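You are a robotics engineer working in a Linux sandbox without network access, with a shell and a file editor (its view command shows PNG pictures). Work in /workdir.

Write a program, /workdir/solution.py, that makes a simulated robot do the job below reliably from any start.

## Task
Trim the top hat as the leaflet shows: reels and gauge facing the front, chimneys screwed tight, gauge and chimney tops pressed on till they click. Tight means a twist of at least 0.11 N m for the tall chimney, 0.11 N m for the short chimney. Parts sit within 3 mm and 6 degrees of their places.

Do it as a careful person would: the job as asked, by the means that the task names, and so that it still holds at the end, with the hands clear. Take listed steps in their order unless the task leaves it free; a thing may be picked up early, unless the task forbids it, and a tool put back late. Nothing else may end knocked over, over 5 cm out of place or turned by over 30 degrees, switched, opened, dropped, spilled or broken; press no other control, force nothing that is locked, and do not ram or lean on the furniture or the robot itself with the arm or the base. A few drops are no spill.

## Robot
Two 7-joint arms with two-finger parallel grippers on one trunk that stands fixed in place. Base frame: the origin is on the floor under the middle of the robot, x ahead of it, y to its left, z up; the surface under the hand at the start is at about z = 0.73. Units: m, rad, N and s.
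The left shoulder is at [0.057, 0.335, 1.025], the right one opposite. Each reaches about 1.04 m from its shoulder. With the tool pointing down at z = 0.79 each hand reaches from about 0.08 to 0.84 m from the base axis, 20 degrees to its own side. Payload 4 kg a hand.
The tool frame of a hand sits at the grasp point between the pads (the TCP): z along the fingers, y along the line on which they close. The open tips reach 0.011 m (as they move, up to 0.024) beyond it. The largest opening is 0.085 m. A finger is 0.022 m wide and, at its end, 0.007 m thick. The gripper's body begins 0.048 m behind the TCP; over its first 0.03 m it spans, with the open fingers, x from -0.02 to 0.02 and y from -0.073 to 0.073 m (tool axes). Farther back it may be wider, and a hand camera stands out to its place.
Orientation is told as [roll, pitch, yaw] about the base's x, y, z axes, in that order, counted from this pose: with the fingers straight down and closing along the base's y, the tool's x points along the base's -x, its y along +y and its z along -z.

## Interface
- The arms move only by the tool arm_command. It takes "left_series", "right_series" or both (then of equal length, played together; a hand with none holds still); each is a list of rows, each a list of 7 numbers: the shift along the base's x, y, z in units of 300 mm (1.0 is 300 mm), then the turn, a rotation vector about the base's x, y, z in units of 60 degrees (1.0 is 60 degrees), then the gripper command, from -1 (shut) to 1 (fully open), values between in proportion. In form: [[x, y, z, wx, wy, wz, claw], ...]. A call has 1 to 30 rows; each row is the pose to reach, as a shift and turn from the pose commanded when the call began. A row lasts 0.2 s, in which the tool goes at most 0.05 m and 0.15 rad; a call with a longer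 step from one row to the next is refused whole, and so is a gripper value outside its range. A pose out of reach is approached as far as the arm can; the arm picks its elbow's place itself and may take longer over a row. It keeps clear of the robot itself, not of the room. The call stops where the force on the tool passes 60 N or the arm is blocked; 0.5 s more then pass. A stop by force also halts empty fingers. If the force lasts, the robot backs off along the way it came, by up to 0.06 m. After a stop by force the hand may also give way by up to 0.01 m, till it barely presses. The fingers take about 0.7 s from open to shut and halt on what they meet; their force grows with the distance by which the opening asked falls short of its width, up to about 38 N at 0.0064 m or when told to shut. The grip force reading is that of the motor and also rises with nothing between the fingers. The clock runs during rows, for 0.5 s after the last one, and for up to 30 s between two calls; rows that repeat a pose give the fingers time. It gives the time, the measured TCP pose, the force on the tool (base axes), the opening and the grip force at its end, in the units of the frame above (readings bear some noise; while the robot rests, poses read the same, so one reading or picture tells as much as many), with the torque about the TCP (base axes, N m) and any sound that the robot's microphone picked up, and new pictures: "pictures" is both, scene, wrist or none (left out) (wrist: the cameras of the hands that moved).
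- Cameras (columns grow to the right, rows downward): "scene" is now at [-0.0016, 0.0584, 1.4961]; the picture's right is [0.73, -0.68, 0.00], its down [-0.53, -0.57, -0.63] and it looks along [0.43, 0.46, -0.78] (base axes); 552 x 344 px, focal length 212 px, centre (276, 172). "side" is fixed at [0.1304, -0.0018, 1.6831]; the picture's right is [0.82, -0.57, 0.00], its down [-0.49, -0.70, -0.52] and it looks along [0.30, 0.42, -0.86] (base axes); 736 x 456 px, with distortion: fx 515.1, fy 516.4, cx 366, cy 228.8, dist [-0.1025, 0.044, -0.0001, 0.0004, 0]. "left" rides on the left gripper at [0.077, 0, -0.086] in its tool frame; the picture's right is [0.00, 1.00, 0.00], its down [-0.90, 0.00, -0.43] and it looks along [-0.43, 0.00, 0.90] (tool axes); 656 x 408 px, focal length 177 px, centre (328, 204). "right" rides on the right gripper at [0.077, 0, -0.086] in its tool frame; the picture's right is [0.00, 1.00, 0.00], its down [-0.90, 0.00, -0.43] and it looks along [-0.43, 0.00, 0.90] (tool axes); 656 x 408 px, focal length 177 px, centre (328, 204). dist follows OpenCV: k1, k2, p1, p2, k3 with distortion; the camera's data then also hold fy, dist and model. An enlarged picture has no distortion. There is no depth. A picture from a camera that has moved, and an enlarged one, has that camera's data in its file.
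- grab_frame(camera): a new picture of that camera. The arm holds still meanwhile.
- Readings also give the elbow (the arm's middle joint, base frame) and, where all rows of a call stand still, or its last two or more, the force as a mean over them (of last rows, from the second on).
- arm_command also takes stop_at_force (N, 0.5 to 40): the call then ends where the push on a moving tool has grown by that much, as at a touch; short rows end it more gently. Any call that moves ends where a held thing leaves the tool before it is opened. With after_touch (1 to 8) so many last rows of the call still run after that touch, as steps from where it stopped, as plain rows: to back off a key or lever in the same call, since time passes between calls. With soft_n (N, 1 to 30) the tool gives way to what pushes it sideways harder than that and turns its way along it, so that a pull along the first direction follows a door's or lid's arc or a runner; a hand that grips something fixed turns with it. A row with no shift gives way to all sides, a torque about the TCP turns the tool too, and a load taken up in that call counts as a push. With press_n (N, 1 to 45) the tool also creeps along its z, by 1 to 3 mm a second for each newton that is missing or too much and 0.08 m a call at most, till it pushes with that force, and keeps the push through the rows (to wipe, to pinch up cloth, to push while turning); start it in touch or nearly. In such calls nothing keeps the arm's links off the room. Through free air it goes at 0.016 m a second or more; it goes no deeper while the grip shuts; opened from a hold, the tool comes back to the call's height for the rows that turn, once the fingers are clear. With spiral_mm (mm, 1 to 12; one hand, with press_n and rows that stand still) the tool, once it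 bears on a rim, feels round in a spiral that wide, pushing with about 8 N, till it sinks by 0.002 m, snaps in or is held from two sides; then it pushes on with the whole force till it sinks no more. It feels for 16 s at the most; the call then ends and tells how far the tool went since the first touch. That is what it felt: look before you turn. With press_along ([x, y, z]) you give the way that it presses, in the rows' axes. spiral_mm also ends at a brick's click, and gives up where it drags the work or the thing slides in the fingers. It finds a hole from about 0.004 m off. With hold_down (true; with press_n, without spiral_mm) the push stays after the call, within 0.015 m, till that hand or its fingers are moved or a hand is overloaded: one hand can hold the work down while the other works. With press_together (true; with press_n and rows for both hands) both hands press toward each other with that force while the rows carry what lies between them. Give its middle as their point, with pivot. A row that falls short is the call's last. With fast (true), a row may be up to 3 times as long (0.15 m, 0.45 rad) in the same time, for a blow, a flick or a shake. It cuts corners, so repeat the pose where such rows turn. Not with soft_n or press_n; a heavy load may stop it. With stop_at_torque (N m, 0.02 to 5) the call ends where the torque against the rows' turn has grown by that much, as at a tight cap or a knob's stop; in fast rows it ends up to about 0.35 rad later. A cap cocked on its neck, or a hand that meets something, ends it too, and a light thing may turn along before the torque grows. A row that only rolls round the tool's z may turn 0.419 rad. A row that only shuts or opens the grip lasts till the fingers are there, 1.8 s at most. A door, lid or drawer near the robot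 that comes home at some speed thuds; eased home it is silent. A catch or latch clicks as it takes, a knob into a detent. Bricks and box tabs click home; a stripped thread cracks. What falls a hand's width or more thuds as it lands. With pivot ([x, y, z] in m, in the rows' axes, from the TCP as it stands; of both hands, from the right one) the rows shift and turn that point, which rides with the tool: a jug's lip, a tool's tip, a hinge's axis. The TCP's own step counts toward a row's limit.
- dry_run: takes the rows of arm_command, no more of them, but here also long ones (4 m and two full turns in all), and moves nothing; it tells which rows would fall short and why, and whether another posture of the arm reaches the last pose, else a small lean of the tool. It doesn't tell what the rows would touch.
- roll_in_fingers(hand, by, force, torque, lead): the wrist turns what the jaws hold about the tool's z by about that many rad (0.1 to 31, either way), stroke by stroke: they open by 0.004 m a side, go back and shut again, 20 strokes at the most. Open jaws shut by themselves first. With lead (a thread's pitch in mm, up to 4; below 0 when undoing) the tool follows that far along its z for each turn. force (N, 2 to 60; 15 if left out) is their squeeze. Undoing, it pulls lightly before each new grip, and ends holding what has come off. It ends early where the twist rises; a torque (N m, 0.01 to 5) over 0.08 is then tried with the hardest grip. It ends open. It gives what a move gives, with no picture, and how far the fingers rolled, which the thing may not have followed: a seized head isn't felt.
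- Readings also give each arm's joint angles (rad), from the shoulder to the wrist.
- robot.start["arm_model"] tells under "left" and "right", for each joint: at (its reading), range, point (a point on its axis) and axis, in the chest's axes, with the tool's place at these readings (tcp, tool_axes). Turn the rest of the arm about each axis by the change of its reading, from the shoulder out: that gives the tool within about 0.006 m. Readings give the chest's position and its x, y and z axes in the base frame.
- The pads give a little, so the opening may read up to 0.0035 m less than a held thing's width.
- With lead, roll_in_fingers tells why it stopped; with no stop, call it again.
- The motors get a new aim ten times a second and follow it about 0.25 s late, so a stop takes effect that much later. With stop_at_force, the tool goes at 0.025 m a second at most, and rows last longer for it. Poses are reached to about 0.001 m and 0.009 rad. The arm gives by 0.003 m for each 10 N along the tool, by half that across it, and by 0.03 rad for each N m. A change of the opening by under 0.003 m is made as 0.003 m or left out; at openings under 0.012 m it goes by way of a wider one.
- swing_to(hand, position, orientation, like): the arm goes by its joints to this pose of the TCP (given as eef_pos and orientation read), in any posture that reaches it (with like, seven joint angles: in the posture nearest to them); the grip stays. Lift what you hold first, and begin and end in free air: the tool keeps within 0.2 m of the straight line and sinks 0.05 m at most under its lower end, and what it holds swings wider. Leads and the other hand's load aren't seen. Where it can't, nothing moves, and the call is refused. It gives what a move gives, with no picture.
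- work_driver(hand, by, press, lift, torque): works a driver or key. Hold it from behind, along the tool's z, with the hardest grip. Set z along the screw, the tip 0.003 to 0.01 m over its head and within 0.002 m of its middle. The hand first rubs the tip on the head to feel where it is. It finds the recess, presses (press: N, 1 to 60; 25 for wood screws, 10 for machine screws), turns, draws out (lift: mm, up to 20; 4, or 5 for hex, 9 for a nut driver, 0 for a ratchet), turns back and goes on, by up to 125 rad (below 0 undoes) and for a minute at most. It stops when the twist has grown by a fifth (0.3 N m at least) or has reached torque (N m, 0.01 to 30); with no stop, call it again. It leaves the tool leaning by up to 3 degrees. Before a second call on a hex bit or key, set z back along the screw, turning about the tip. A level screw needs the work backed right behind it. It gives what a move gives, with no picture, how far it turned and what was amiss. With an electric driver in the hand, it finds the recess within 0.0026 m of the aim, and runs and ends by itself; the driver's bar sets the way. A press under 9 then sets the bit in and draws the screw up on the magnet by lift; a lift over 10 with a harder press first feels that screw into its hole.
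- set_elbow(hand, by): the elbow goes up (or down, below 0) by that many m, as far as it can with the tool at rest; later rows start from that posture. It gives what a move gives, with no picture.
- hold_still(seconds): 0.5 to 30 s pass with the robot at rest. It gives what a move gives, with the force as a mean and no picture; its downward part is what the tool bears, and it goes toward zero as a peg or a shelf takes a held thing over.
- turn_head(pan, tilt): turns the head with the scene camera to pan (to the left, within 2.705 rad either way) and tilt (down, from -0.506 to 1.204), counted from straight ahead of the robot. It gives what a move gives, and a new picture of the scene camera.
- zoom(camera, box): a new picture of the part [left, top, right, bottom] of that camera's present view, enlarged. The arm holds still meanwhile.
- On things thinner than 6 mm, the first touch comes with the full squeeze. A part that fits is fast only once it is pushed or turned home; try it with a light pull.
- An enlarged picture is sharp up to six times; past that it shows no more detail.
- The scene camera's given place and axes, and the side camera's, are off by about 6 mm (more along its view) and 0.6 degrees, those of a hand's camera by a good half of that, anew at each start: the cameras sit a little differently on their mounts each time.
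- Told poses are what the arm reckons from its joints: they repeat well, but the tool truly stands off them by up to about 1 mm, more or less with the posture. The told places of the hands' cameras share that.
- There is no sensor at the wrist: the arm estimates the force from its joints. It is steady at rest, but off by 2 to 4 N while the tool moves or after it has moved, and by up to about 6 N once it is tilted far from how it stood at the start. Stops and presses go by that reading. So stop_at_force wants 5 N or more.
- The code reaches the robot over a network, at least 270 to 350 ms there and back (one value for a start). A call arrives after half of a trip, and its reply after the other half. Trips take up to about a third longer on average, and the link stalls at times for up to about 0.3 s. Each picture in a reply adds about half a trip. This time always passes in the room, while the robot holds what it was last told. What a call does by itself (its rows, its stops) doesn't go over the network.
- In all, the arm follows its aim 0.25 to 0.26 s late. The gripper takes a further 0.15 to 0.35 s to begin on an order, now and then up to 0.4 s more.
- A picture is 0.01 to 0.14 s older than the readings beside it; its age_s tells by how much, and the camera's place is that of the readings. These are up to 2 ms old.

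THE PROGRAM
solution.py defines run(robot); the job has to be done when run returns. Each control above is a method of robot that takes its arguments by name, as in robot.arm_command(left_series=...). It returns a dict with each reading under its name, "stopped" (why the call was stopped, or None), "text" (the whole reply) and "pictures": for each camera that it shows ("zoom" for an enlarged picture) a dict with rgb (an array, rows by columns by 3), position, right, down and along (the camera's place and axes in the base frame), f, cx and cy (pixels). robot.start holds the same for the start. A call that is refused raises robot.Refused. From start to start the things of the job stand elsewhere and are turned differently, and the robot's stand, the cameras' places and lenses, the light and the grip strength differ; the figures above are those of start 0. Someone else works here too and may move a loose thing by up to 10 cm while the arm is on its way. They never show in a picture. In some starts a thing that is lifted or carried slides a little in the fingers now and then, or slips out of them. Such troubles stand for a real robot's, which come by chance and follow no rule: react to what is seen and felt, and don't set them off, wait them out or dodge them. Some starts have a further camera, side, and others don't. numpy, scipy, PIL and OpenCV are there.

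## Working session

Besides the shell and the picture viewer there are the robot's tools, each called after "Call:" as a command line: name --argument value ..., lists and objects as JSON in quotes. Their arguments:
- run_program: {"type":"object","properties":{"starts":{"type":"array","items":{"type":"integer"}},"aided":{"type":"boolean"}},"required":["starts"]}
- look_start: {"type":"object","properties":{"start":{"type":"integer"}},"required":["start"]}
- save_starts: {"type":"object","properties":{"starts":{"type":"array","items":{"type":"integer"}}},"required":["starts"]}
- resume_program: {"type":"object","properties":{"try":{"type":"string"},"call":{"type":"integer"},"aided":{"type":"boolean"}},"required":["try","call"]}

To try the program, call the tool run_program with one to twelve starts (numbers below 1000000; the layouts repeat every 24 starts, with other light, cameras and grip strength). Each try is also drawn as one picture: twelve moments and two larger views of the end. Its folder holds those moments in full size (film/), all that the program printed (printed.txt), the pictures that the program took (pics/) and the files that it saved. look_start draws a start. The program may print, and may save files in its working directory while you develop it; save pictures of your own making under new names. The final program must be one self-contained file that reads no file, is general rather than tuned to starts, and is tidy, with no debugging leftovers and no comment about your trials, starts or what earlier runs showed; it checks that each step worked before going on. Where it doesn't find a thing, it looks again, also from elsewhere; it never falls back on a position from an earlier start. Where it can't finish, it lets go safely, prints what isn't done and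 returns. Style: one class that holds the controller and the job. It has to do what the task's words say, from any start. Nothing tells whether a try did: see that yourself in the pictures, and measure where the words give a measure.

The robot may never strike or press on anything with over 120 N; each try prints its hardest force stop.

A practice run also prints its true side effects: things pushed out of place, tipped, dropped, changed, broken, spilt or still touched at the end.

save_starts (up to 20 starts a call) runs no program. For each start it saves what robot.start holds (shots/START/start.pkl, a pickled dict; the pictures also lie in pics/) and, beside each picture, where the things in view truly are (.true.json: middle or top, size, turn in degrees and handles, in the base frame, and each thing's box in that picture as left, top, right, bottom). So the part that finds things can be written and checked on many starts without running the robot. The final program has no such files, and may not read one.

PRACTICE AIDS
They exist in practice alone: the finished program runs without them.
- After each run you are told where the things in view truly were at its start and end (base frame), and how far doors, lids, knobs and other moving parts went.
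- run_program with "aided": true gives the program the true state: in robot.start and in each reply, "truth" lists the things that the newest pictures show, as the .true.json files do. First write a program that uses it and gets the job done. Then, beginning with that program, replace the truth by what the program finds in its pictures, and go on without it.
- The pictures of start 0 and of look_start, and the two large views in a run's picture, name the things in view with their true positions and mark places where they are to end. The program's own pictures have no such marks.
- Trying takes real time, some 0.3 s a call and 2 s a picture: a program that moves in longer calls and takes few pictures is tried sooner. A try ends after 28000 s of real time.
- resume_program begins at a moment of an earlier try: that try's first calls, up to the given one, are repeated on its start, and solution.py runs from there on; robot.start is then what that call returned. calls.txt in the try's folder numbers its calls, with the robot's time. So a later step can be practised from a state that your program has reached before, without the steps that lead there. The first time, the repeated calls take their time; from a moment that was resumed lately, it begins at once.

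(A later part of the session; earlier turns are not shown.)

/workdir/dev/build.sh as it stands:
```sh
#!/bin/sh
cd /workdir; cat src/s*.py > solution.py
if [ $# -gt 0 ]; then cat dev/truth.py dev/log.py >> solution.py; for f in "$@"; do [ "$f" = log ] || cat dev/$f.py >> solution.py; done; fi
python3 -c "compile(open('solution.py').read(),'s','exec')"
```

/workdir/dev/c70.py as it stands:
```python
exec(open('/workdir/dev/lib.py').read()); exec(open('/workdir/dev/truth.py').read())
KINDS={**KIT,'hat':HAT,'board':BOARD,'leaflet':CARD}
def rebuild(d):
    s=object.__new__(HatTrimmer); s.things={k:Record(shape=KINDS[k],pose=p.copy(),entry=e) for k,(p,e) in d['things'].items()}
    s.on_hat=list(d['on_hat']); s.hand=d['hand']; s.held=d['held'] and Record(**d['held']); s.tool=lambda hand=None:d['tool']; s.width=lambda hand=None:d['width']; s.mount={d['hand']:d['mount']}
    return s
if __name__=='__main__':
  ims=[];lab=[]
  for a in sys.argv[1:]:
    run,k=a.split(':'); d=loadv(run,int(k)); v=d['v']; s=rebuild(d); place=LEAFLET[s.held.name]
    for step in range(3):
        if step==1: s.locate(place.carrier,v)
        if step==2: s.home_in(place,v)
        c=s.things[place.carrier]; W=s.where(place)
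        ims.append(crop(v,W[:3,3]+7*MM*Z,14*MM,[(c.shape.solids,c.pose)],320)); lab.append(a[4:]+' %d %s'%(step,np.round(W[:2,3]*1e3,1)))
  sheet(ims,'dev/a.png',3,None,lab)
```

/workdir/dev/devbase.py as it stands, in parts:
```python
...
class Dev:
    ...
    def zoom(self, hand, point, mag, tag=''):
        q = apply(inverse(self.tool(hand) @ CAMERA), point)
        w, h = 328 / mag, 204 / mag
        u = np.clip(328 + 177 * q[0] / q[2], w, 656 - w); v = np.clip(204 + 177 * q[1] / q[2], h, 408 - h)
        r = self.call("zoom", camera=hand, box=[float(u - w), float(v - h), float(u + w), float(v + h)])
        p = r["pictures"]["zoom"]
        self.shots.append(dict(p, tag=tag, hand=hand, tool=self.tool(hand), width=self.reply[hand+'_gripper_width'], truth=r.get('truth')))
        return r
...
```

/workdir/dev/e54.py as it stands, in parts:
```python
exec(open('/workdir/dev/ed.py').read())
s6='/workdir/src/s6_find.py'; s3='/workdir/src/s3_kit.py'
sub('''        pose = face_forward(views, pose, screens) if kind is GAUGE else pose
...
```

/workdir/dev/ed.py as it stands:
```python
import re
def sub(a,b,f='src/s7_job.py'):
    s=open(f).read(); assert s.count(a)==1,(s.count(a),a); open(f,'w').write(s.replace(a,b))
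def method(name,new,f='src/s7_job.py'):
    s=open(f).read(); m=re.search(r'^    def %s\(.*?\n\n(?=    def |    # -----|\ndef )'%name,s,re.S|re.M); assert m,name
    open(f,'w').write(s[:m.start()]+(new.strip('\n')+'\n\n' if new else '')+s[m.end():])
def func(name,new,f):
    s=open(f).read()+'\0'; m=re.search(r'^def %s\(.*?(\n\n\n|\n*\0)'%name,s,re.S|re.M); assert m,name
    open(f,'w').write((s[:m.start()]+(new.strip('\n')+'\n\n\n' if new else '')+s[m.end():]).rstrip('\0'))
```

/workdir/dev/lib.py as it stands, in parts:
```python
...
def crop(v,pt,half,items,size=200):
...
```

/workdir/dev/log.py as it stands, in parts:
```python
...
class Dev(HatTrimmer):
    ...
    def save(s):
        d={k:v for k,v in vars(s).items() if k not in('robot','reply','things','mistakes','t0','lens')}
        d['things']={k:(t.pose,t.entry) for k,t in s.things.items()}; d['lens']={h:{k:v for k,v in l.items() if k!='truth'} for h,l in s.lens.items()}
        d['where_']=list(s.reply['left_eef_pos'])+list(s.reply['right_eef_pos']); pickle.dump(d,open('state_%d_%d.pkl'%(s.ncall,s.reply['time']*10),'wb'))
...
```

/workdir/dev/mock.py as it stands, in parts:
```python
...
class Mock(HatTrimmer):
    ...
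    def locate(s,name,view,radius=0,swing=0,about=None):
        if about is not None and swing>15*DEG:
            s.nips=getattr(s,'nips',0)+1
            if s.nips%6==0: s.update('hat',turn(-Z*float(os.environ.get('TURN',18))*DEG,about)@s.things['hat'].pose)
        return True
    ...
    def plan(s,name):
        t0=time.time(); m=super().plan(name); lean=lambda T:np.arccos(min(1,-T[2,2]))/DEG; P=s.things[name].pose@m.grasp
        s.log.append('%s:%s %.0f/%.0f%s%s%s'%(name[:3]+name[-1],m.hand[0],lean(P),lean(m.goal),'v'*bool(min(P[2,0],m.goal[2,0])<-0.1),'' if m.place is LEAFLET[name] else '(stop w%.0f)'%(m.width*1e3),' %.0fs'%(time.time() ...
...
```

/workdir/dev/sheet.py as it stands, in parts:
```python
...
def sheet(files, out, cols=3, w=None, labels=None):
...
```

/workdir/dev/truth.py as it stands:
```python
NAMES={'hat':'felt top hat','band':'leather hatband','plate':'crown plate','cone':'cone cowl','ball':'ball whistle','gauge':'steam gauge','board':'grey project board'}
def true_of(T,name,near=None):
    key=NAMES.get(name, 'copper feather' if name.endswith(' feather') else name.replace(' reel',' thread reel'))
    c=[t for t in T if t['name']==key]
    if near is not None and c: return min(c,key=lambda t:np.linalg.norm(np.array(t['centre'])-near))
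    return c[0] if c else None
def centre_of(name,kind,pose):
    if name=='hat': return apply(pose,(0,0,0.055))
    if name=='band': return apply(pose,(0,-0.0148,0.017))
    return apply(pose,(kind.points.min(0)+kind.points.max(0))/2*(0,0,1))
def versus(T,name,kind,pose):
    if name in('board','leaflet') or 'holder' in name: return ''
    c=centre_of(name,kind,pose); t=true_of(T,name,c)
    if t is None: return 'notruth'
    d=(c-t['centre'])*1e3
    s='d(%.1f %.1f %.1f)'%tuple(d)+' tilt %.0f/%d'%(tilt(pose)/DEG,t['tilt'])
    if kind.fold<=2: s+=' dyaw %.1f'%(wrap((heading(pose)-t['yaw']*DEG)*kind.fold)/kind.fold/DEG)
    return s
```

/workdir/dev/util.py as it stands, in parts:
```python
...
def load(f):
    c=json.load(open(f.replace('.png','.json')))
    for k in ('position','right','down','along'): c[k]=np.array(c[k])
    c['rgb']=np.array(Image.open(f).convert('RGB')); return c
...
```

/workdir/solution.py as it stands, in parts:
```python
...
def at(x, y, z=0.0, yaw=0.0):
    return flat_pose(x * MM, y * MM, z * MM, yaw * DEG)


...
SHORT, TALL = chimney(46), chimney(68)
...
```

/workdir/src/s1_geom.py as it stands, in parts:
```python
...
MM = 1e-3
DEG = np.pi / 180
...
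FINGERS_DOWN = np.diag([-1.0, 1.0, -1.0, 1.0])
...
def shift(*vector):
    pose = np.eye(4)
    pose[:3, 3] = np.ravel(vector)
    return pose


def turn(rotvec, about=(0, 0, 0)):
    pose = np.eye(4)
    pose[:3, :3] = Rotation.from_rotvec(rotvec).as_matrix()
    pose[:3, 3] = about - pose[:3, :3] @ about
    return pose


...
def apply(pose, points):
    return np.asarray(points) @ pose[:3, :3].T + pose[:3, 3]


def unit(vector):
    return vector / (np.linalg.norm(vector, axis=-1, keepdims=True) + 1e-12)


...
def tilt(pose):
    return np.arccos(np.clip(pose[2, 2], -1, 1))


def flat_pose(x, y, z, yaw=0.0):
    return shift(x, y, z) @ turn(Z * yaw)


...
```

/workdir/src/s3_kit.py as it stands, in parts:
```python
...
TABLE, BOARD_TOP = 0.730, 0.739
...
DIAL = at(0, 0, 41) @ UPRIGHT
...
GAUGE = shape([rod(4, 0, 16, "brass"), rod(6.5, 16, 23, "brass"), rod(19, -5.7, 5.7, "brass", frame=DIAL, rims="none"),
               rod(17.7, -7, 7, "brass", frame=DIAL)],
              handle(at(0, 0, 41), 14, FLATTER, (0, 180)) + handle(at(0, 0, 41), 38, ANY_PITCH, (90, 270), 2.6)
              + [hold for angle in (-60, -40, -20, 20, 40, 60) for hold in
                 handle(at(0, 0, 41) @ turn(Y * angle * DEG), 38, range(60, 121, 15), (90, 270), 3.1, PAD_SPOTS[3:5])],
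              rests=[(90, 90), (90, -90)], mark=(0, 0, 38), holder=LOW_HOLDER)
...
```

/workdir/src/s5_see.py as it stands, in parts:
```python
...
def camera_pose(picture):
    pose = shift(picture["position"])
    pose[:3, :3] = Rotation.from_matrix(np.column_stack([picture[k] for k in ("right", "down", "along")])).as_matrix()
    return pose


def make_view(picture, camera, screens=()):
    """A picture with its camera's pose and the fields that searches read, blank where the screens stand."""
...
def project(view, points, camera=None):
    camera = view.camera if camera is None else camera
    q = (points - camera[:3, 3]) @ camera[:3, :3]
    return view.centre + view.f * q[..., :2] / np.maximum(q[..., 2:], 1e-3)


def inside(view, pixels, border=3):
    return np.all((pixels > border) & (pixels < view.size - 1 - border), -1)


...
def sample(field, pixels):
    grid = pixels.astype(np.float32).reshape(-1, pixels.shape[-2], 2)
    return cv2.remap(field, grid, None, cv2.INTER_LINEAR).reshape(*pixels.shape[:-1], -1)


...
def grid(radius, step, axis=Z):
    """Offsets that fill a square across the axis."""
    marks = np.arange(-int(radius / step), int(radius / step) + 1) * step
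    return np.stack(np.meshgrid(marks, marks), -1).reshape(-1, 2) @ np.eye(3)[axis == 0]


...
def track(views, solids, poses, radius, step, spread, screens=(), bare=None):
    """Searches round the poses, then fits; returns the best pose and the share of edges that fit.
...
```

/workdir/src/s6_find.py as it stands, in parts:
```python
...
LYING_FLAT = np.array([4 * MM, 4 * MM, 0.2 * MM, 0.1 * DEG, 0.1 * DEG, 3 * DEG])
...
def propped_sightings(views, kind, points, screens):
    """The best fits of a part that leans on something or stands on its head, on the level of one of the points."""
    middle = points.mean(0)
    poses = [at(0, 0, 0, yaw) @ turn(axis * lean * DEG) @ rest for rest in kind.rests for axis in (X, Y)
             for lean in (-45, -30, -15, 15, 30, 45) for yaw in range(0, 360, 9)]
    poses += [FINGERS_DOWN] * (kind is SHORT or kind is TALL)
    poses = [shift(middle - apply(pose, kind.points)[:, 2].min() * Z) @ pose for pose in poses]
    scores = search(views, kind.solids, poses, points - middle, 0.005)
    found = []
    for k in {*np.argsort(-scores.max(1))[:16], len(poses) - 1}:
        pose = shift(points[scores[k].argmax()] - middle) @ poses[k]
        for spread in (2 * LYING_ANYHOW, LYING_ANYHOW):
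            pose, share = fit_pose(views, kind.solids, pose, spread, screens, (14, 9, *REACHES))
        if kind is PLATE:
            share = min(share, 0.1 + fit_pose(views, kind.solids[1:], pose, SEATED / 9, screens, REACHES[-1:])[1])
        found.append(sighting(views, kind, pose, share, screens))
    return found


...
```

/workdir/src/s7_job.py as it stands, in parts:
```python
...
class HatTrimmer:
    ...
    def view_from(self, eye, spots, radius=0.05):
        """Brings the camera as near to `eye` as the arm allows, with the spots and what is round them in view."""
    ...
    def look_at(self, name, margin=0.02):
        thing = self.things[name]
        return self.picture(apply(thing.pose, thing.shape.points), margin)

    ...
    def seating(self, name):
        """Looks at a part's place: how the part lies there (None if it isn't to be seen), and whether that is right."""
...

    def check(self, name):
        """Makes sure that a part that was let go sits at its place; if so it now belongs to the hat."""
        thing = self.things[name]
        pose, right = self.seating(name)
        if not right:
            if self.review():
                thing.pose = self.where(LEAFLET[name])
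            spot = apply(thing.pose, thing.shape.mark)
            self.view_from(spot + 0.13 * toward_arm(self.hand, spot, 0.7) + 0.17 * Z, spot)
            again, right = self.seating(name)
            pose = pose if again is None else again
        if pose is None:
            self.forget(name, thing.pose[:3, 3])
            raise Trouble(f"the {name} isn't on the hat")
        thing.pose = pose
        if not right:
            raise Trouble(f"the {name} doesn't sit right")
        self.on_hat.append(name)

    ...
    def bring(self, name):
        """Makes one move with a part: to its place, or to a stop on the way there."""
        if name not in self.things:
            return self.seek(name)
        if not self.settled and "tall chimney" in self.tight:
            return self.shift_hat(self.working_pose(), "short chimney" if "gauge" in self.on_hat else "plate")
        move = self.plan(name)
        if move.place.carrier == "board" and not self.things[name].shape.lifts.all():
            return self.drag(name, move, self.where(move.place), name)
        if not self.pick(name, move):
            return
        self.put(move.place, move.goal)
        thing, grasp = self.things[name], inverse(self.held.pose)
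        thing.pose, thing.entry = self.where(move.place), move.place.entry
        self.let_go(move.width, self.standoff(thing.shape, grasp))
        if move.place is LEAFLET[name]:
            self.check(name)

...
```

View /workdir/dev/a.png

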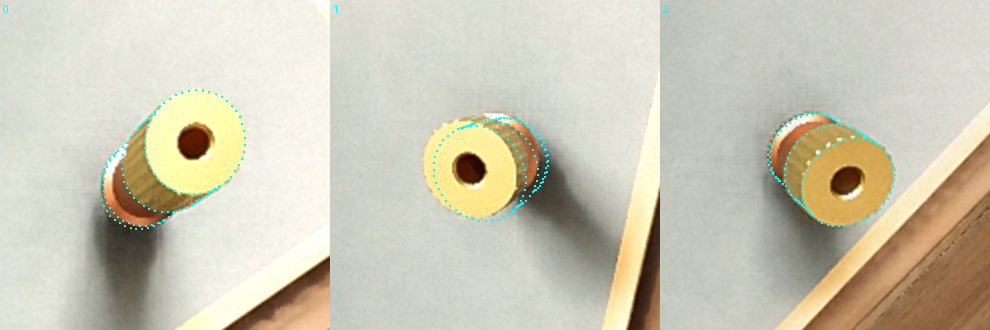

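```bash
cd /workdir; python3 - <<'E'
exec(open('/workdir/dev/ed.py').read())
s6='/workdir/src/s6_find.py'
sub('''    poses = [at(0, 0, 0, yaw) @ turn(axis * lean * DEG) @ rest for rest in kind.rests for axis in (X, Y)
             for lean in (-45, -30, -15, 15, 30, 45) for yaw in range(0, 360, 9)]
    poses += [FINGERS_DOWN] * (kind is SHORT or kind is TALL)
    poses = [shift(middle - apply(pose, kind.points)[:, 2].min() * Z) @ pose for pose in poses]
''','''    on_head = [turn(Y * 180 * DEG)] if kind is SHORT or kind is TALL else []
    aslant = [at(0, 0, 0, yaw) @ turn(axis * lean * DEG) @ rest for rest in kind.rests for axis in (X, Y)
              for lean in (-45, -30, -15, 15, 30, 45) for yaw in range(0, 360, 9)]
    poses = [shift(middle - apply(pose, kind.points)[:, 2].min() * Z) @ pose for pose in on_head + aslant]
''',s6)
sub('''{*np.argsort(-scores.max(1))[:16], len(poses) - 1}''','''{*range(len(on_head)), *np.argsort(-scores.max(1))[:16]}''',s6)
E
OMP_NUM_THREADS=1 python3 dev/c77.py | cut -c1-150; sh dev/build.sh; for r in runs/051_*; do echo $r; ls -l --time-style=full-iso $r/pics | awk '{print $7}' | sort | sed -n '2p;$p' | cut -c1-8 | tr '\n' ' '; ls -l --time-style=full-iso $r/solution.py $r/calls.txt | awk '{print $7}' | cut -c1-8 | tr '\n' ' '; echo; done; grep -n "def difference" -A6 src/s1_geom.py;  grep -n "def tilt" -A3 src/s1_geom.py
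```

```text
[('red reel', array([0.792, 0.207, 0.745])), ('plate', array([0.775, 0.097, 0.83 ]))]
16s [(np.float64(0.58), 180, True), (np.float64(0.41), 5, True), (np.float64(0.41), 5, True), (np.float64(0.41), 5, True), (np.float64(0.4), 5, True),
plan left 0.0275 lean 60/29 tilt 91 False [ 0.454 -0.089  0.753] 1.0s
plan left 0.0275 lean 61/30 tilt 0 True [0.765 0.059 0.834] 0.1s
runs/051_start1000
00:00:00 00:00:00 00:00:00 19:43:35 
runs/051_start1007
00:00:00 00:00:00 00:00:00 19:43:35 
runs/051_start1014
00:00:00 00:00:00 00:00:00 19:43:34 
runs/051_start1021
00:00:00 00:00:00 00:00:00 19:43:35 
64:def difference(start, end):
65-    """Shift and rotation vector, in the base's axes, that lead from one pose to another."""
66-    return end[:3, 3] - start[:3, 3], Rotation.from_matrix(end[:3, :3] @ start[:3, :3].T).as_rotvec()
67-
68-
69-def nudge(pose, step):
70-    """The pose shifted by step[:3] and turned about its own origin by step[3:]."""
52:def tilt(pose):
53-    return np.arccos(np.clip(pose[2, 2], -1, 1))
54-
55-
```

Call:
run_program --starts '[1028,1035,1042,1049]' --aided false

```text
start 1028: the program ran to its end; ended at 1216 s after 564 calls; force stops 0; side effects: none; picture: runs/052_start1028/film.png
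truly, at the start (base frame, m): felt top hat middle [0.742, -0.035, 0.794], turned -135.0 degrees; leather hatband middle [0.92, 0.196, 0.756], turned -118.0 degrees; red thread reel middle [0.462, -0.151, 0.757], turned -17.0 degrees; yellow thread reel middle [0.548, -0.053, 0.757], turned -135.0 degrees; green thread reel middle [0.424, -0.184, 0.757], turned -135.0 degrees; blue thread reel middle [0.506, -0.095, 0.757], turned -135.0 degrees; purple thread reel middle [0.489, -0.191, 0.757], turned 27.0 degrees; copper feather middle [0.651, -0.304, 0.8], turned -135.0 degrees; copper feather middle [0.608, -0.346, 0.8], turned -135.0 degrees; crown plate middle [0.468, -0.348, 0.748], turned -145.0 degrees; tall chimney middle [0.555, -0.308, 0.773], turned -135.0 degrees; cone cowl middle [0.355, -0.171, 0.742], turned 133.0 degrees; short chimney middle [0.509, -0.262, 0.762], turned -135.0 degrees; ball whistle middle [0.569, -0.416, 0.752], turned -160.0 degrees; steam gauge middle [0.7, -0.247, 0.769], turned -135.0 degrees
truly, at the end (base frame, m): felt top hat middle [0.756, -0.038, 0.794], turned -129.0 degrees; leather hatband middle [0.743, -0.028, 0.76], turned -131.0 degrees; red thread reel middle [0.759, 0.076, 0.764], turned -24.0 degrees; yellow thread reel middle [0.709, 0.067, 0.764], turned -159.0 degrees; green thread reel middle [0.668, 0.037, 0.764], turned -100.0 degrees; blue thread reel middle [0.644, -0.008, 0.764], turned -73.0 degrees; purple thread reel middle [0.643, -0.059, 0.764], turned 112.0 degrees; copper feather middle [0.854, -0.018, 0.809], turned 101.0 degrees; copper feather middle [0.749, -0.138, 0.809], turned 177.0 degrees; crown plate middle [0.753, -0.036, 0.84], turned -129.0 degrees; tall chimney middle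 [0.79, -0.022, 0.867], turned 106.0 degrees; cone cowl middle [0.79, -0.022, 0.903], turned 17.0 degrees; short chimney middle [0.746, -0.074, 0.856], turned 132.0 degrees; ball whistle middle [0.746, -0.074, 0.882], turned 163.0 degrees; steam gauge middle [0.736, -0.022, 0.863], turned 50.0 degrees
The hat is trimmed.

start 1035: the program ran to its end; ended at 1223 s after 570 calls; force stops 0; side effects: none; picture: runs/052_start1035/film.png
truly, at the start (base frame, m): felt top hat middle [0.731, -0.027, 0.794], turned -135.0 degrees; leather hatband middle [1.027, 0.182, 0.756], turned 24.0 degrees; red thread reel middle [0.45, -0.127, 0.757], turned -135.0 degrees; yellow thread reel middle [0.536, -0.043, 0.757], turned -135.0 degrees; green thread reel middle [0.411, -0.173, 0.757], turned -135.0 degrees; blue thread reel middle [0.493, -0.085, 0.757], turned -135.0 degrees; purple thread reel middle [0.475, -0.181, 0.757], turned -104.0 degrees; copper feather middle [0.637, -0.295, 0.8], turned -135.0 degrees; copper feather middle [0.594, -0.337, 0.8], turned -135.0 degrees; crown plate middle [0.433, -0.338, 0.748], turned 168.0 degrees; tall chimney middle [0.541, -0.298, 0.773], turned -135.0 degrees; cone cowl middle [0.693, -0.451, 0.742], turned -76.0 degrees; short chimney middle [0.496, -0.252, 0.762], turned -135.0 degrees; ball whistle middle [0.373, -0.256, 0.752], turned -35.0 degrees; steam gauge middle [0.687, -0.239, 0.769], turned -135.0 degrees
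truly, at the end (base frame, m): felt top hat middle [0.741, -0.037, 0.794], turned -136.0 degrees; leather hatband middle [0.729, -0.027, 0.76], turned -136.0 degrees; red thread reel middle [0.754, 0.075, 0.764], turned -129.0 degrees; yellow thread reel middle [0.704, 0.071, 0.764], turned -147.0 degrees; green thread reel middle [0.66, 0.044, 0.764], turned -93.0 degrees; blue thread reel middle [0.632, 0.001, 0.764], turned -80.0 degrees; purple thread reel middle [0.626, -0.049, 0.764], turned -38.0 degrees; copper feather middle [0.84, -0.026, 0.809], turned -84.0 degrees; copper feather middle [0.726, -0.137, 0.809], turned 172.0 degrees; crown plate middle [0.739, -0.034, 0.84], turned -137.0 degrees; tall chimney middle [0.776, -0.025, 0.868], turned -156.0 degrees; cone cowl middle [0.776, -0.025, 0.904], turned -106.0 degrees; short chimney middle [0.727, -0.072, 0.857], turned -112.0 degrees; ball whistle middle [0.727, -0.072, 0.883], turned -139.0 degrees; steam gauge middle [0.724, -0.018, 0.864], turned -136.0 degrees
The hat is trimmed.

start 1042: the program ran to its end; ended at 1210 s after 530 calls; force stops 0; side effects: none; picture: runs/052_start1042/film.png
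truly, at the start (base frame, m): felt top hat middle [0.757, 0.004, 0.794], turned -135.0 degrees; leather hatband middle [0.954, 0.227, 0.756], turned 56.0 degrees; red thread reel middle [0.478, -0.1, 0.757], turned -135.0 degrees; yellow thread reel middle [0.563, -0.014, 0.757], turned -135.0 degrees; green thread reel middle [0.44, -0.146, 0.757], turned -135.0 degrees; blue thread reel middle [0.52, -0.057, 0.757], turned -135.0 degrees; purple thread reel middle [0.511, -0.162, 0.757], turned 50.0 degrees; copper feather middle [0.666, -0.265, 0.8], turned -135.0 degrees; copper feather middle [0.624, -0.308, 0.8], turned -135.0 degrees; crown plate middle [0.685, -0.354, 0.745], turned 134.0 degrees; tall chimney middle [0.571, -0.269, 0.773], turned -135.0 degrees; cone cowl middle [0.517, -0.289, 0.751], turned 175.0 degrees; short chimney middle [0.525, -0.223, 0.762], turned -135.0 degrees; ball whistle middle [0.459, -0.252, 0.752], turned -7.0 degrees; steam gauge middle [0.716, -0.208, 0.769], turned -135.0 degrees; grey project board middle [0.757, 0.004, 0.746], turned -135.0 degrees
truly, at the end (base frame, m): felt top hat middle [0.769, -0.001, 0.794], turned -131.0 degrees; leather hatband middle [0.757, 0.008, 0.76], turned -130.0 degrees; red thread reel middle [0.773, 0.111, 0.764], turned -131.0 degrees; yellow thread reel middle [0.723, 0.102, 0.764], turned -141.0 degrees; green thread reel middle [0.682, 0.072, 0.764], turned -95.0 degrees; blue thread reel middle [0.659, 0.027, 0.764], turned -70.0 degrees; purple thread reel middle [0.657, -0.024, 0.764], turned 137.0 degrees; copper feather middle [0.867, 0.019, 0.809], turned -79.0 degrees; copper feather middle [0.764, -0.103, 0.809], turned 177.0 degrees; crown plate middle [0.766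, 0.0, 0.84], turned -131.0 degrees; tall chimney middle [0.803, 0.014, 0.868], turned -141.0 degrees; cone cowl middle [0.803, 0.014, 0.904], turned -165.0 degrees; short chimney middle [0.759, -0.038, 0.857], turned -152.0 degrees; ball whistle middle [0.759, -0.038, 0.883], turned -67.0 degrees; steam gauge middle [0.749, 0.015, 0.864], turned -130.0 degrees
The hat is trimmed.

start 1049: the program ran to its end; ended at 1142 s after 497 calls; force stops 0; side effects: none; picture: runs/052_start1049/film.png
truly, at the start (base frame, m): felt top hat middle [0.742, 0.035, 0.794], turned -135.0 degrees; leather hatband middle [0.987, 0.316, 0.756], turned -126.0 degrees; red thread reel middle [0.463, -0.067, 0.757], turned -135.0 degrees; yellow thread reel middle [0.548, 0.018, 0.757], turned -135.0 degrees; green thread reel middle [0.424, -0.113, 0.757], turned -135.0 degrees; blue thread reel middle [0.506, -0.025, 0.757], turned -135.0 degrees; purple thread reel middle [0.481, -0.134, 0.757], turned -135.0 degrees; copper feather middle [0.651, -0.233, 0.8], turned -135.0 degrees; copper feather middle [0.608, -0.276, 0.8], turned -135.0 degrees; crown plate middle [0.602, -0.142, 0.748], turned -135.0 degrees; tall chimney middle [0.555, -0.237, 0.773], turned -135.0 degrees; cone cowl middle [0.474, 0.025, 0.742], turned 140.0 degrees; short chimney middle [0.509, -0.215, 0.752], turned 119.0 degrees; ball whistle middle [0.557, -0.069, 0.752], turned -68.0 degrees; steam gauge middle [0.7, -0.177, 0.769], turned -135.0 degrees; grey project board middle [0.742, 0.035, 0.746], turned -135.0 degrees
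truly, at the end (base frame, m): felt top hat middle [0.757, 0.029, 0.794], turned -132.0 degrees; leather hatband middle [0.745, 0.039, 0.76], turned -132.0 degrees; red thread reel middle [0.764, 0.142, 0.764], turned -138.0 degrees; yellow thread reel middle [0.714, 0.134, 0.764], turned -144.0 degrees; green thread reel middle [0.672, 0.106, 0.764], turned -88.0 degrees; blue thread reel middle [0.647, 0.061, 0.764], turned -71.0 degrees; purple thread reel middle [0.644, 0.011, 0.764], turned -47.0 degrees; copper feather middle [0.855, 0.046, 0.809], turned -80.0 degrees; copper feather middle [0.748, -0.072, 0.809], turned 175.0 degrees; crown plate middle [0.755, 0.031, 0.84], turned -132.0 degrees; tall chimney middle [0.792, 0.043, 0.868], turned -112.0 degrees; cone cowl middle [0.792, 0.043, 0.904], turned 143.0 degrees; short chimney middle [0.746, -0.007, 0.857], turned -168.0 degrees; ball whistle middle [0.746, -0.007, 0.883], turned -35.0 degrees; steam gauge middle [0.739, 0.046, 0.864], turned -130.0 degrees
The hat is trimmed.
```

```bash
cd /workdir; python3 - <<'E'
from PIL import Image, ImageDraw
import glob
fs=sorted(glob.glob('runs/052_start1028/pics/*zoom.png'))
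print(len(fs))
fs=fs[6:24]+fs[-42:]
W,H=200,124; C=8
im=Image.new('RGB',(C*W,((len(fs)+C-1)//C)*H))
for i,f in enumerate(fs):
    a=Image.open(f).convert('RGB').resize((W,H)); ImageDraw.Draw(a).text((4,4),f[-12:-9],fill=(0,255,255)); im.paste(a,((i%C)*W,(i//C)*H))
im.save('dev/b.png')
E
```

```text
152
```

View /workdir/dev/b.png

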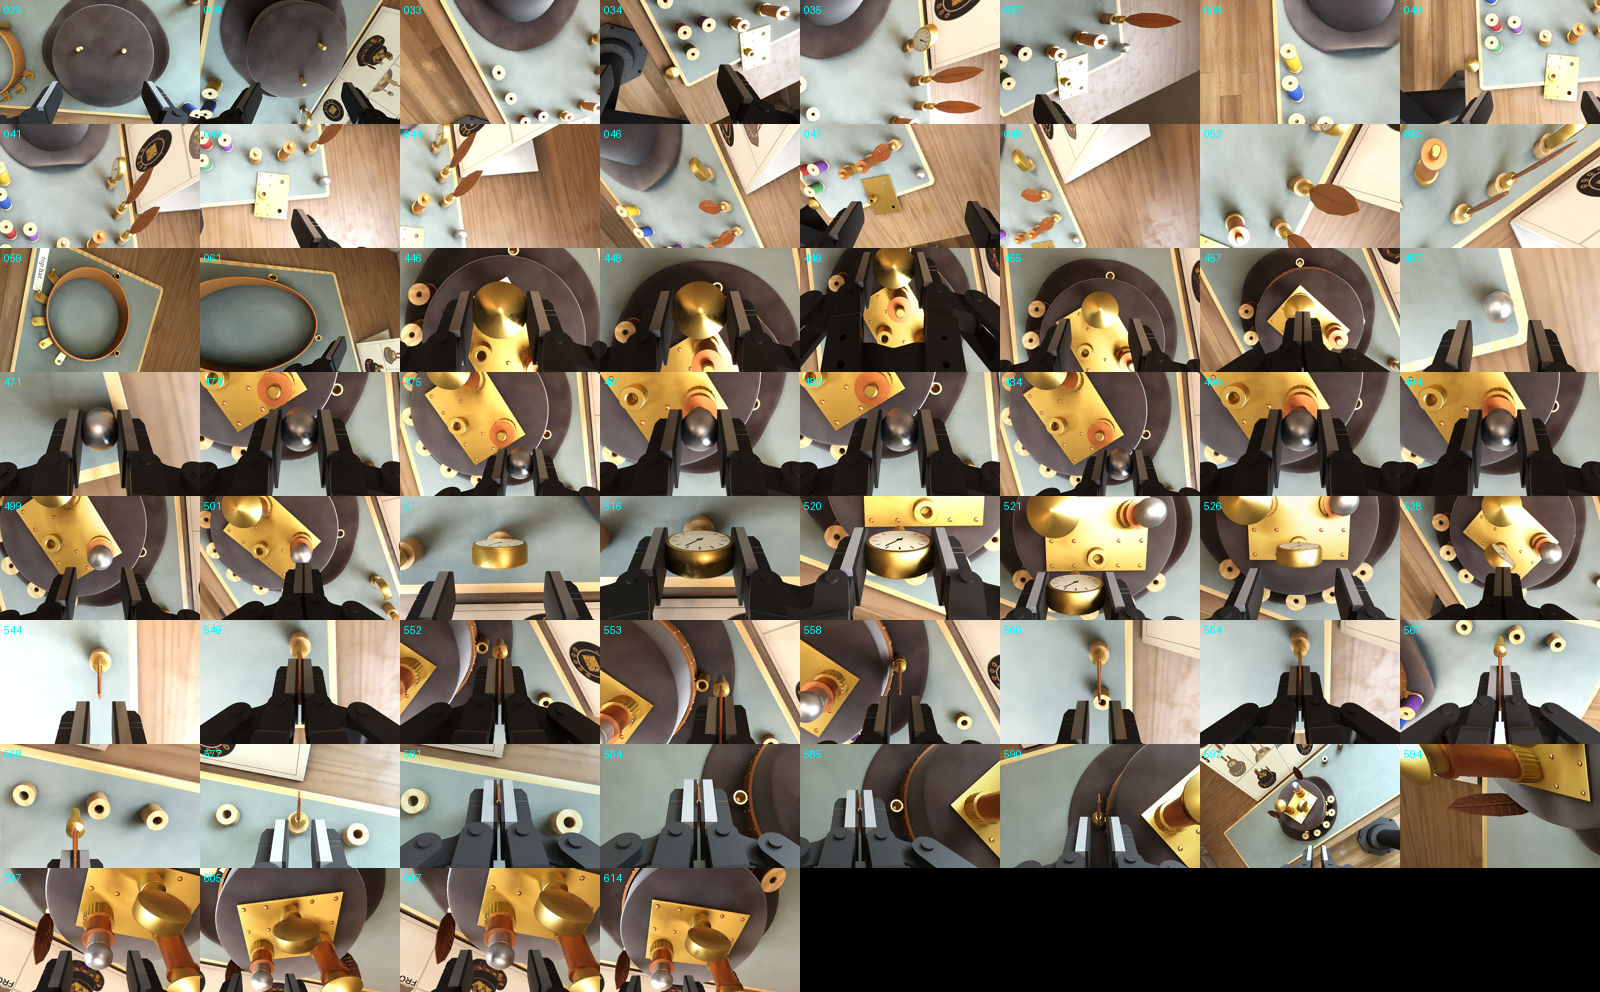

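```bash
cd /workdir; cat > dev/c78.py <<'E'
__name__='x'; exec(open('/workdir/dev/c70.py').read())
import json
from PIL import Image
def pic(k,run='052_start1028'):
    d=json.load(open('runs/%s/pics/%03d_zoom.json'%(run,k))); d['rgb']=np.array(Image.open('runs/%s/pics/%03d_zoom.png'%(run,k)).convert('RGB'))
    for n in('position','right','down','along'): d[n]=np.array(d[n])
    return make_view(d,camera_pose(d))
ims=[];lab=[]
A=flat_pose(.7,-.247,BOARD_TOP,-135*DEG); B=flat_pose(.736,-.022,.8335,50*DEG)
for k,P in [(35,A),(41,A),(44,A),(46,A),(48,A),(52,A),(55,A),(511,A),(597,B),(605,B),(614,B)]:
    v=pic(k); Q,sh=track([v],GAUGE.solids,[P],8*MM,1.5*MM,LYING_FLAT); out=[]
    for side in (Q,Q@at(0,0,0,180)):
        disc=apply(side @ DIAL, grid(9 * MM, 0.5 * MM) + 7 * MM * Z); facing=unit(disc[0]-v.camera[:3,3])@side[:3,1]
        if facing>0 and inside(v,project(v,disc),0).all():
            px=project(v,disc).reshape(round(len(disc)**.5),-1,2); rgb=sample(v.rgb,px); light=cv2.GaussianBlur(np.log(rgb.mean(2)+20),(0,0),1)
            out.append(('face' if side is Q else 'back','%.2f'%facing,'vote %.2f'%(cv2.morphologyEx(light,cv2.MORPH_BLACKHAT,np.ones((11,11)))[4:-4,4:-4].max()-.48),np.median(rgb,(0,1)).round(),'b/r %.2f'%np.median((rgb[...,2]+10)/(rgb[...,0]+10))))
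    print(k,'%.2f'%sh,out); ims.append(crop(v,apply(Q,GAUGE.mark),0.03,[(GAUGE.solids,Q)],220)); lab.append(str(k))
sheet(ims,'dev/a.png',6,None,lab)
E
OMP_NUM_THREADS=1 python3 dev/c78.py; cat dev/mock.py | head -50
```

```text
35 0.63 [('face', '0.69', 'vote 0.74', array([183., 169., 135.]), 'b/r 0.75')]
exec(open('/workdir/dev/lib.py').read()); exec(open('/workdir/dev/truth.py').read())
class R:
    class Refused(Exception): pass
CARDAT={0:(1,185),1:(-8,185),2:(3,176),3:(14,194),4:(-16,189),5:(13,186),6:(9,170),7:(-6,179),8:(7,176),9:(-54,192),10:(-25,200),11:(8,185)}
def from_truth(t,kind,name):
    c=np.array(t['centre'])
    if t['tilt']<15:
        p=flat_pose(*c[:2],t['foot_top_z'][0] if t['tilt']<1 else 0.739,t['yaw']*DEG)
        return p@at(0,14.8)@at(0,0,0,BYAW) if name=='band' else p
    rest=min(kind.rests,key=lambda r:abs(tilt(r)/DEG-t['tilt']))
    return flat_pose(*c[:2],0.73 if c[2]<0.745 and name=='cone' else 0.739,t['yaw']*DEG+YAW)@rest
class Mock(HatTrimmer):
    def __init__(s,n):
        r=R(); r.start=pickle.load(open(f'shots/{n}/start.pkl','rb')); super().__init__(r); s.reply=dict(r.start); s.clock=0; s.pics=0; s.log=[]; s.n=n
        s.T=[]
        for f in glob.glob(f'shots/{n}/pics/*.true.json'):
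            T=json.load(open(f)); T=T if isinstance(T,list) else T['things']
            s.T+=[t for t in T if not any(t['centre']==o['centre'] for o in s.T)]
        s.want=0; s.first=True
    def call(s,name,**a):
        s.reply['stopped']=None
        if name=='arm_command':
            rows=np.array(a[s.hand+'_series']); T0=s.tool(); prev=T0
            for r in rows:
                T=nudge(T0,np.r_[r[:3]*0.3,r[3:6]*60*DEG]); d,w=difference(prev,T); prev=T
                assert np.linalg.norm(d)<0.05 and np.linalg.norm(w)<0.15,(d,w)
                st=arm_state(s.hand,T)
                if s.things and (st[0]>0.733 or st[0]<0.24 or st[1]>2.1 or abs(st[2])>2.95) and not(s.log and s.log[-1][0]=='!'): s.log.append('!reach%s'%np.round(st,3))
            s.clock+=0.2*len(rows)+0.85
            s.reply[s.hand+'_eef_pos']=T[:3,3]; s.reply[s.hand+'_orientation']=Rotation.from_matrix((T@FINGERS_DOWN)[:3,:3]).as_euler('xyz')
            s.reply[s.hand+'_gripper_width']=s.opening[s.hand] or s.want
            j=[0]*7; j[6]=arm_state(s.hand,T)[2]*(1 if s.hand=='left' else -1); j[1]=1; s.reply[s.hand+'_joint angles']=j; s.reply['text']='click'
        return s.reply
    def swivel(s): return SWIVEL
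    def well_posed(s): return True
    def working_pose(s):
        t0=time.time(); p=super().working_pose(); d,w=difference(s.home,p); s.log.append('hat %.0f %.0f %.0fs'%(np.linalg.norm(d)*1e3,w[2]/DEG,time.time()-t0)); return p
    def picture(s,*a): s.pics+=1; return Record()
    def locate(s,name,view,radius=0,swing=0,about=None):
        if about is not None and swing>15*DEG:
            s.nips=getattr(s,'nips',0)+1
            if s.nips%6==0: s.update('hat',turn(-Z*float(os.environ.get('TURN',18))*DEG,about)@s.things['hat'].pose)
        return True
    def home_in(s,*a): return True
    def slide_hat(s,pose,name):
        t0=time.time(); super().slide_hat(pose,name); s.log.append('slid:%s %.0f'%(s.hand[0],np.arccos(min(1,-s.tool()[2,2]))/DEG))
    def look_in_hand(s): s.pics+=1
    def take_hold(s,name,hand,grasp,width): s.want=width; return super().take_hold(name,hand,grasp,width)
    def press(s,name):
        s.snapped=True; super().press(name); s.log.append('press:%s %.0f'%(s.hand[0],np.arccos(min(1,-s.tool()[2,2]))/DEG))
Traceback (most recent call last):
  File "/workdir/dev/c78.py", line 17, in <module>
    print(k,'%.2f'%sh,out); ims.append(crop(v,apply(Q,GAUGE.mark),0.03,[(GAUGE.solids,Q)],220)); lab.append(str(k))
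                                       ~~~~^^^^^^^^^^^^^^^^^^^^^^^^^^^^^^^^^^^^^^^^^^^^^^^^^^^
  File "<string>", line 30, in crop
  File "/workdir/src/s5_see.py", line 65, in seen_edges
    points, directions = edges(solids, eye, spacing, [*view.screens, *screens])
                         ~~~~~^^^^^^^^^^^^^^^^^^^^^^^^^^^^^^^^^^^^^^^^^^^^^^^^^
  File "/workdir/src/s2_solid.py", line 150, in edges
    lines = [outline(facing(solid, eye), eye, spacing) for solid in solids if solid.stuff]
                     ~~~~~~^^^^^^^^^^^^
TypeError: 'numpy.float64' object is not callable
```

View /workdir/dev/a.png

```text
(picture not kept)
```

```bash
cd /workdir; sed -i 's/facing=unit/fc=unit/; s/if facing>0/if fc>0/; s/%facing/%fc/' dev/c78.py; python3 - <<'E'
exec(open('/workdir/dev/ed.py').read())
sub('''    def check(self, name):
''','''    def face_dial(self):
        """Brings the camera before one flat side of the upright gauge, where face and back can be told apart."""
        pose = self.things["gauge"].pose
        spot = apply(pose, GAUGE.mark)
        side = pose[:3, 1] * np.copysign(1, -pose[:2, 1] @ spot[:2])
        self.view_from(spot + 0.14 * side + 0.17 * Z, spot)

    def check(self, name):
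''')
sub('''        pose, right = self.seating(name)
        if not right:
''','''        if name == "gauge":
            self.face_dial()
        pose, right = self.seating(name)
        if not right:
''')
sub('''        move = self.plan(name)
''','''        if name == "gauge" and tilt(self.things[name].pose) < 30 * DEG:
            with contextlib.suppress(Trouble):
                self.face_dial()
                self.locate(name, self.look_at(name, 0.03))
        move = self.plan(name)
''')
E
sh dev/build.sh; sed -n 50,90p dev/mock.py; OMP_NUM_THREADS=1 python3 dev/c78.py
```

```text
        s.snapped=True; super().press(name); s.log.append('press:%s %.0f'%(s.hand[0],np.arccos(min(1,-s.tool()[2,2]))/DEG))
    def check(s,name):
        s.on_hat.append(name); s.pics+=1
        if LEAFLET[name].joint=='screw': s.things[name].pose=raised(s.things[name].pose,THREAD)
        if name==STOP: raise SystemExit
    def get_ready(s):
        t=true_of(s.T,'hat'); H=flat_pose(*t['centre'][:2],BOARD_TOP,t['yaw']*DEG); top=apply(H,0.09*Z)
        s.use(s.nearest_hand(top)); s.view_from(top+0.12*toward_arm(s.hand,top)+0.3*Z,top)
        s.note('hat',HAT,H); s.home=H; s.note('board',BOARD,H); s.note('leaflet',CARD,H@at(*CARDAT.get(s.n,(0,185)),-9))
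        s.calibrated=[h for h in SHOULDERS if h==s.hand or np.linalg.norm(H[:2,3]-SHOULDERS[h][:2])<0.87]
        F=[t for t in s.T if 'feather' in t['name']]
        for name,p in LEAFLET.items():
            t=F.pop() if 'feather' in name else true_of(s.T,name)
            s.note(name,p.shape,from_truth(t,p.shape,name))
            if p.shape.holder and t['tilt']<5:
                s.things[name].entry=p.shape.holder.solids[0].z[1]; s.note(s.missing(p.shape.holder)[0],p.shape.holder,s.things[name].pose)
        if 'gauge holder' not in s.things: s.note('gauge holder',LOW_HOLDER,H@at(180,120))
    def travel(s,goal,*b):
        t0=time.time(); super().travel(goal,*b)
        if time.time()-t0>2: s.log.append('travel %.0fs'%(time.time()-t0))
    def plan(s,name):
        t0=time.time(); m=super().plan(name); lean=lambda T:np.arccos(min(1,-T[2,2]))/DEG; P=s.things[name].pose@m.grasp
        s.log.append('%s:%s %.0f/%.0f%s%s%s'%(name[:3]+name[-1],m.hand[0],lean(P),lean(m.goal),'v'*bool(min(P[2,0],m.goal[2,0])<-0.1),'' if m.place is LEAFLET[name] else '(stop w%.0f)'%(m.width*1e3),' %.0fs'%(time.time()-t0) if time.time()-t0>1.5 else '')); return m
    def strokes(s,name):
        t0=time.time(); r=super().strokes(name); s.log.append('screw:%s %.0f sw%.0f %.0fs'%(r[0][0],np.arccos(min(1,-r[1][2,2]))/DEG,r[3]/DEG,time.time()-t0)); return r
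YAW=0; BYAW=0; STOP=None
_i=Trouble.__init__
def _l(self,*a): _i(self,*a); print('   trouble',*a)
Trouble.__init__=_l
def mock(n):
    m=Mock(n); t0=time.time()
    try: m.trim(); m.park()
    except Trouble as e: m.log.append('FAIL '+str(e))
    except SystemExit: pass
    print(n,'cpu %.0f sim %.0f pics %d'%(time.time()-t0,m.clock,m.pics),', '.join(m.log),flush=True)
if __name__=='__main__':
  if sys.argv[1]=='band':
    STOP='band'
    for n in map(int,sys.argv[2:]):
        for BYAW in (0,90,180,270): mock(n)
  else:
35 0.63 [('face', '0.69', 'vote 0.74', array([183., 169., 135.]), 'b/r 0.75')]
41 0.59 [('face', '0.35', 'vote 0.52', array([184., 171., 140.]), 'b/r 0.77')]
44 0.55 [('face', '0.35', 'vote 0.48', array([206., 192., 156.]), 'b/r 0.77')]
46 0.48 [('back', '0.33', 'vote -0.46', array([166., 132.,  65.]), 'b/r 0.42')]
48 0.51 [('back', '0.33', 'vote -0.45', array([178., 142.,  70.]), 'b/r 0.42')]
52 0.65 []
55 0.57 []
511 0.56 [('face', '0.16', 'vote 0.13', array([204., 194., 161.]), 'b/r 0.80')]
597 0.10 [('back', '0.28', 'vote -0.38', array([112.,  72.,  28.]), 'b/r 0.32')]
605 0.23 [('back', '0.38', 'vote -0.41', array([113.,  67.,  22.]), 'b/r 0.26')]
614 0.43 [('back', '0.43', 'vote -0.41', array([104.,  60.,  20.]), 'b/r 0.26')]
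```

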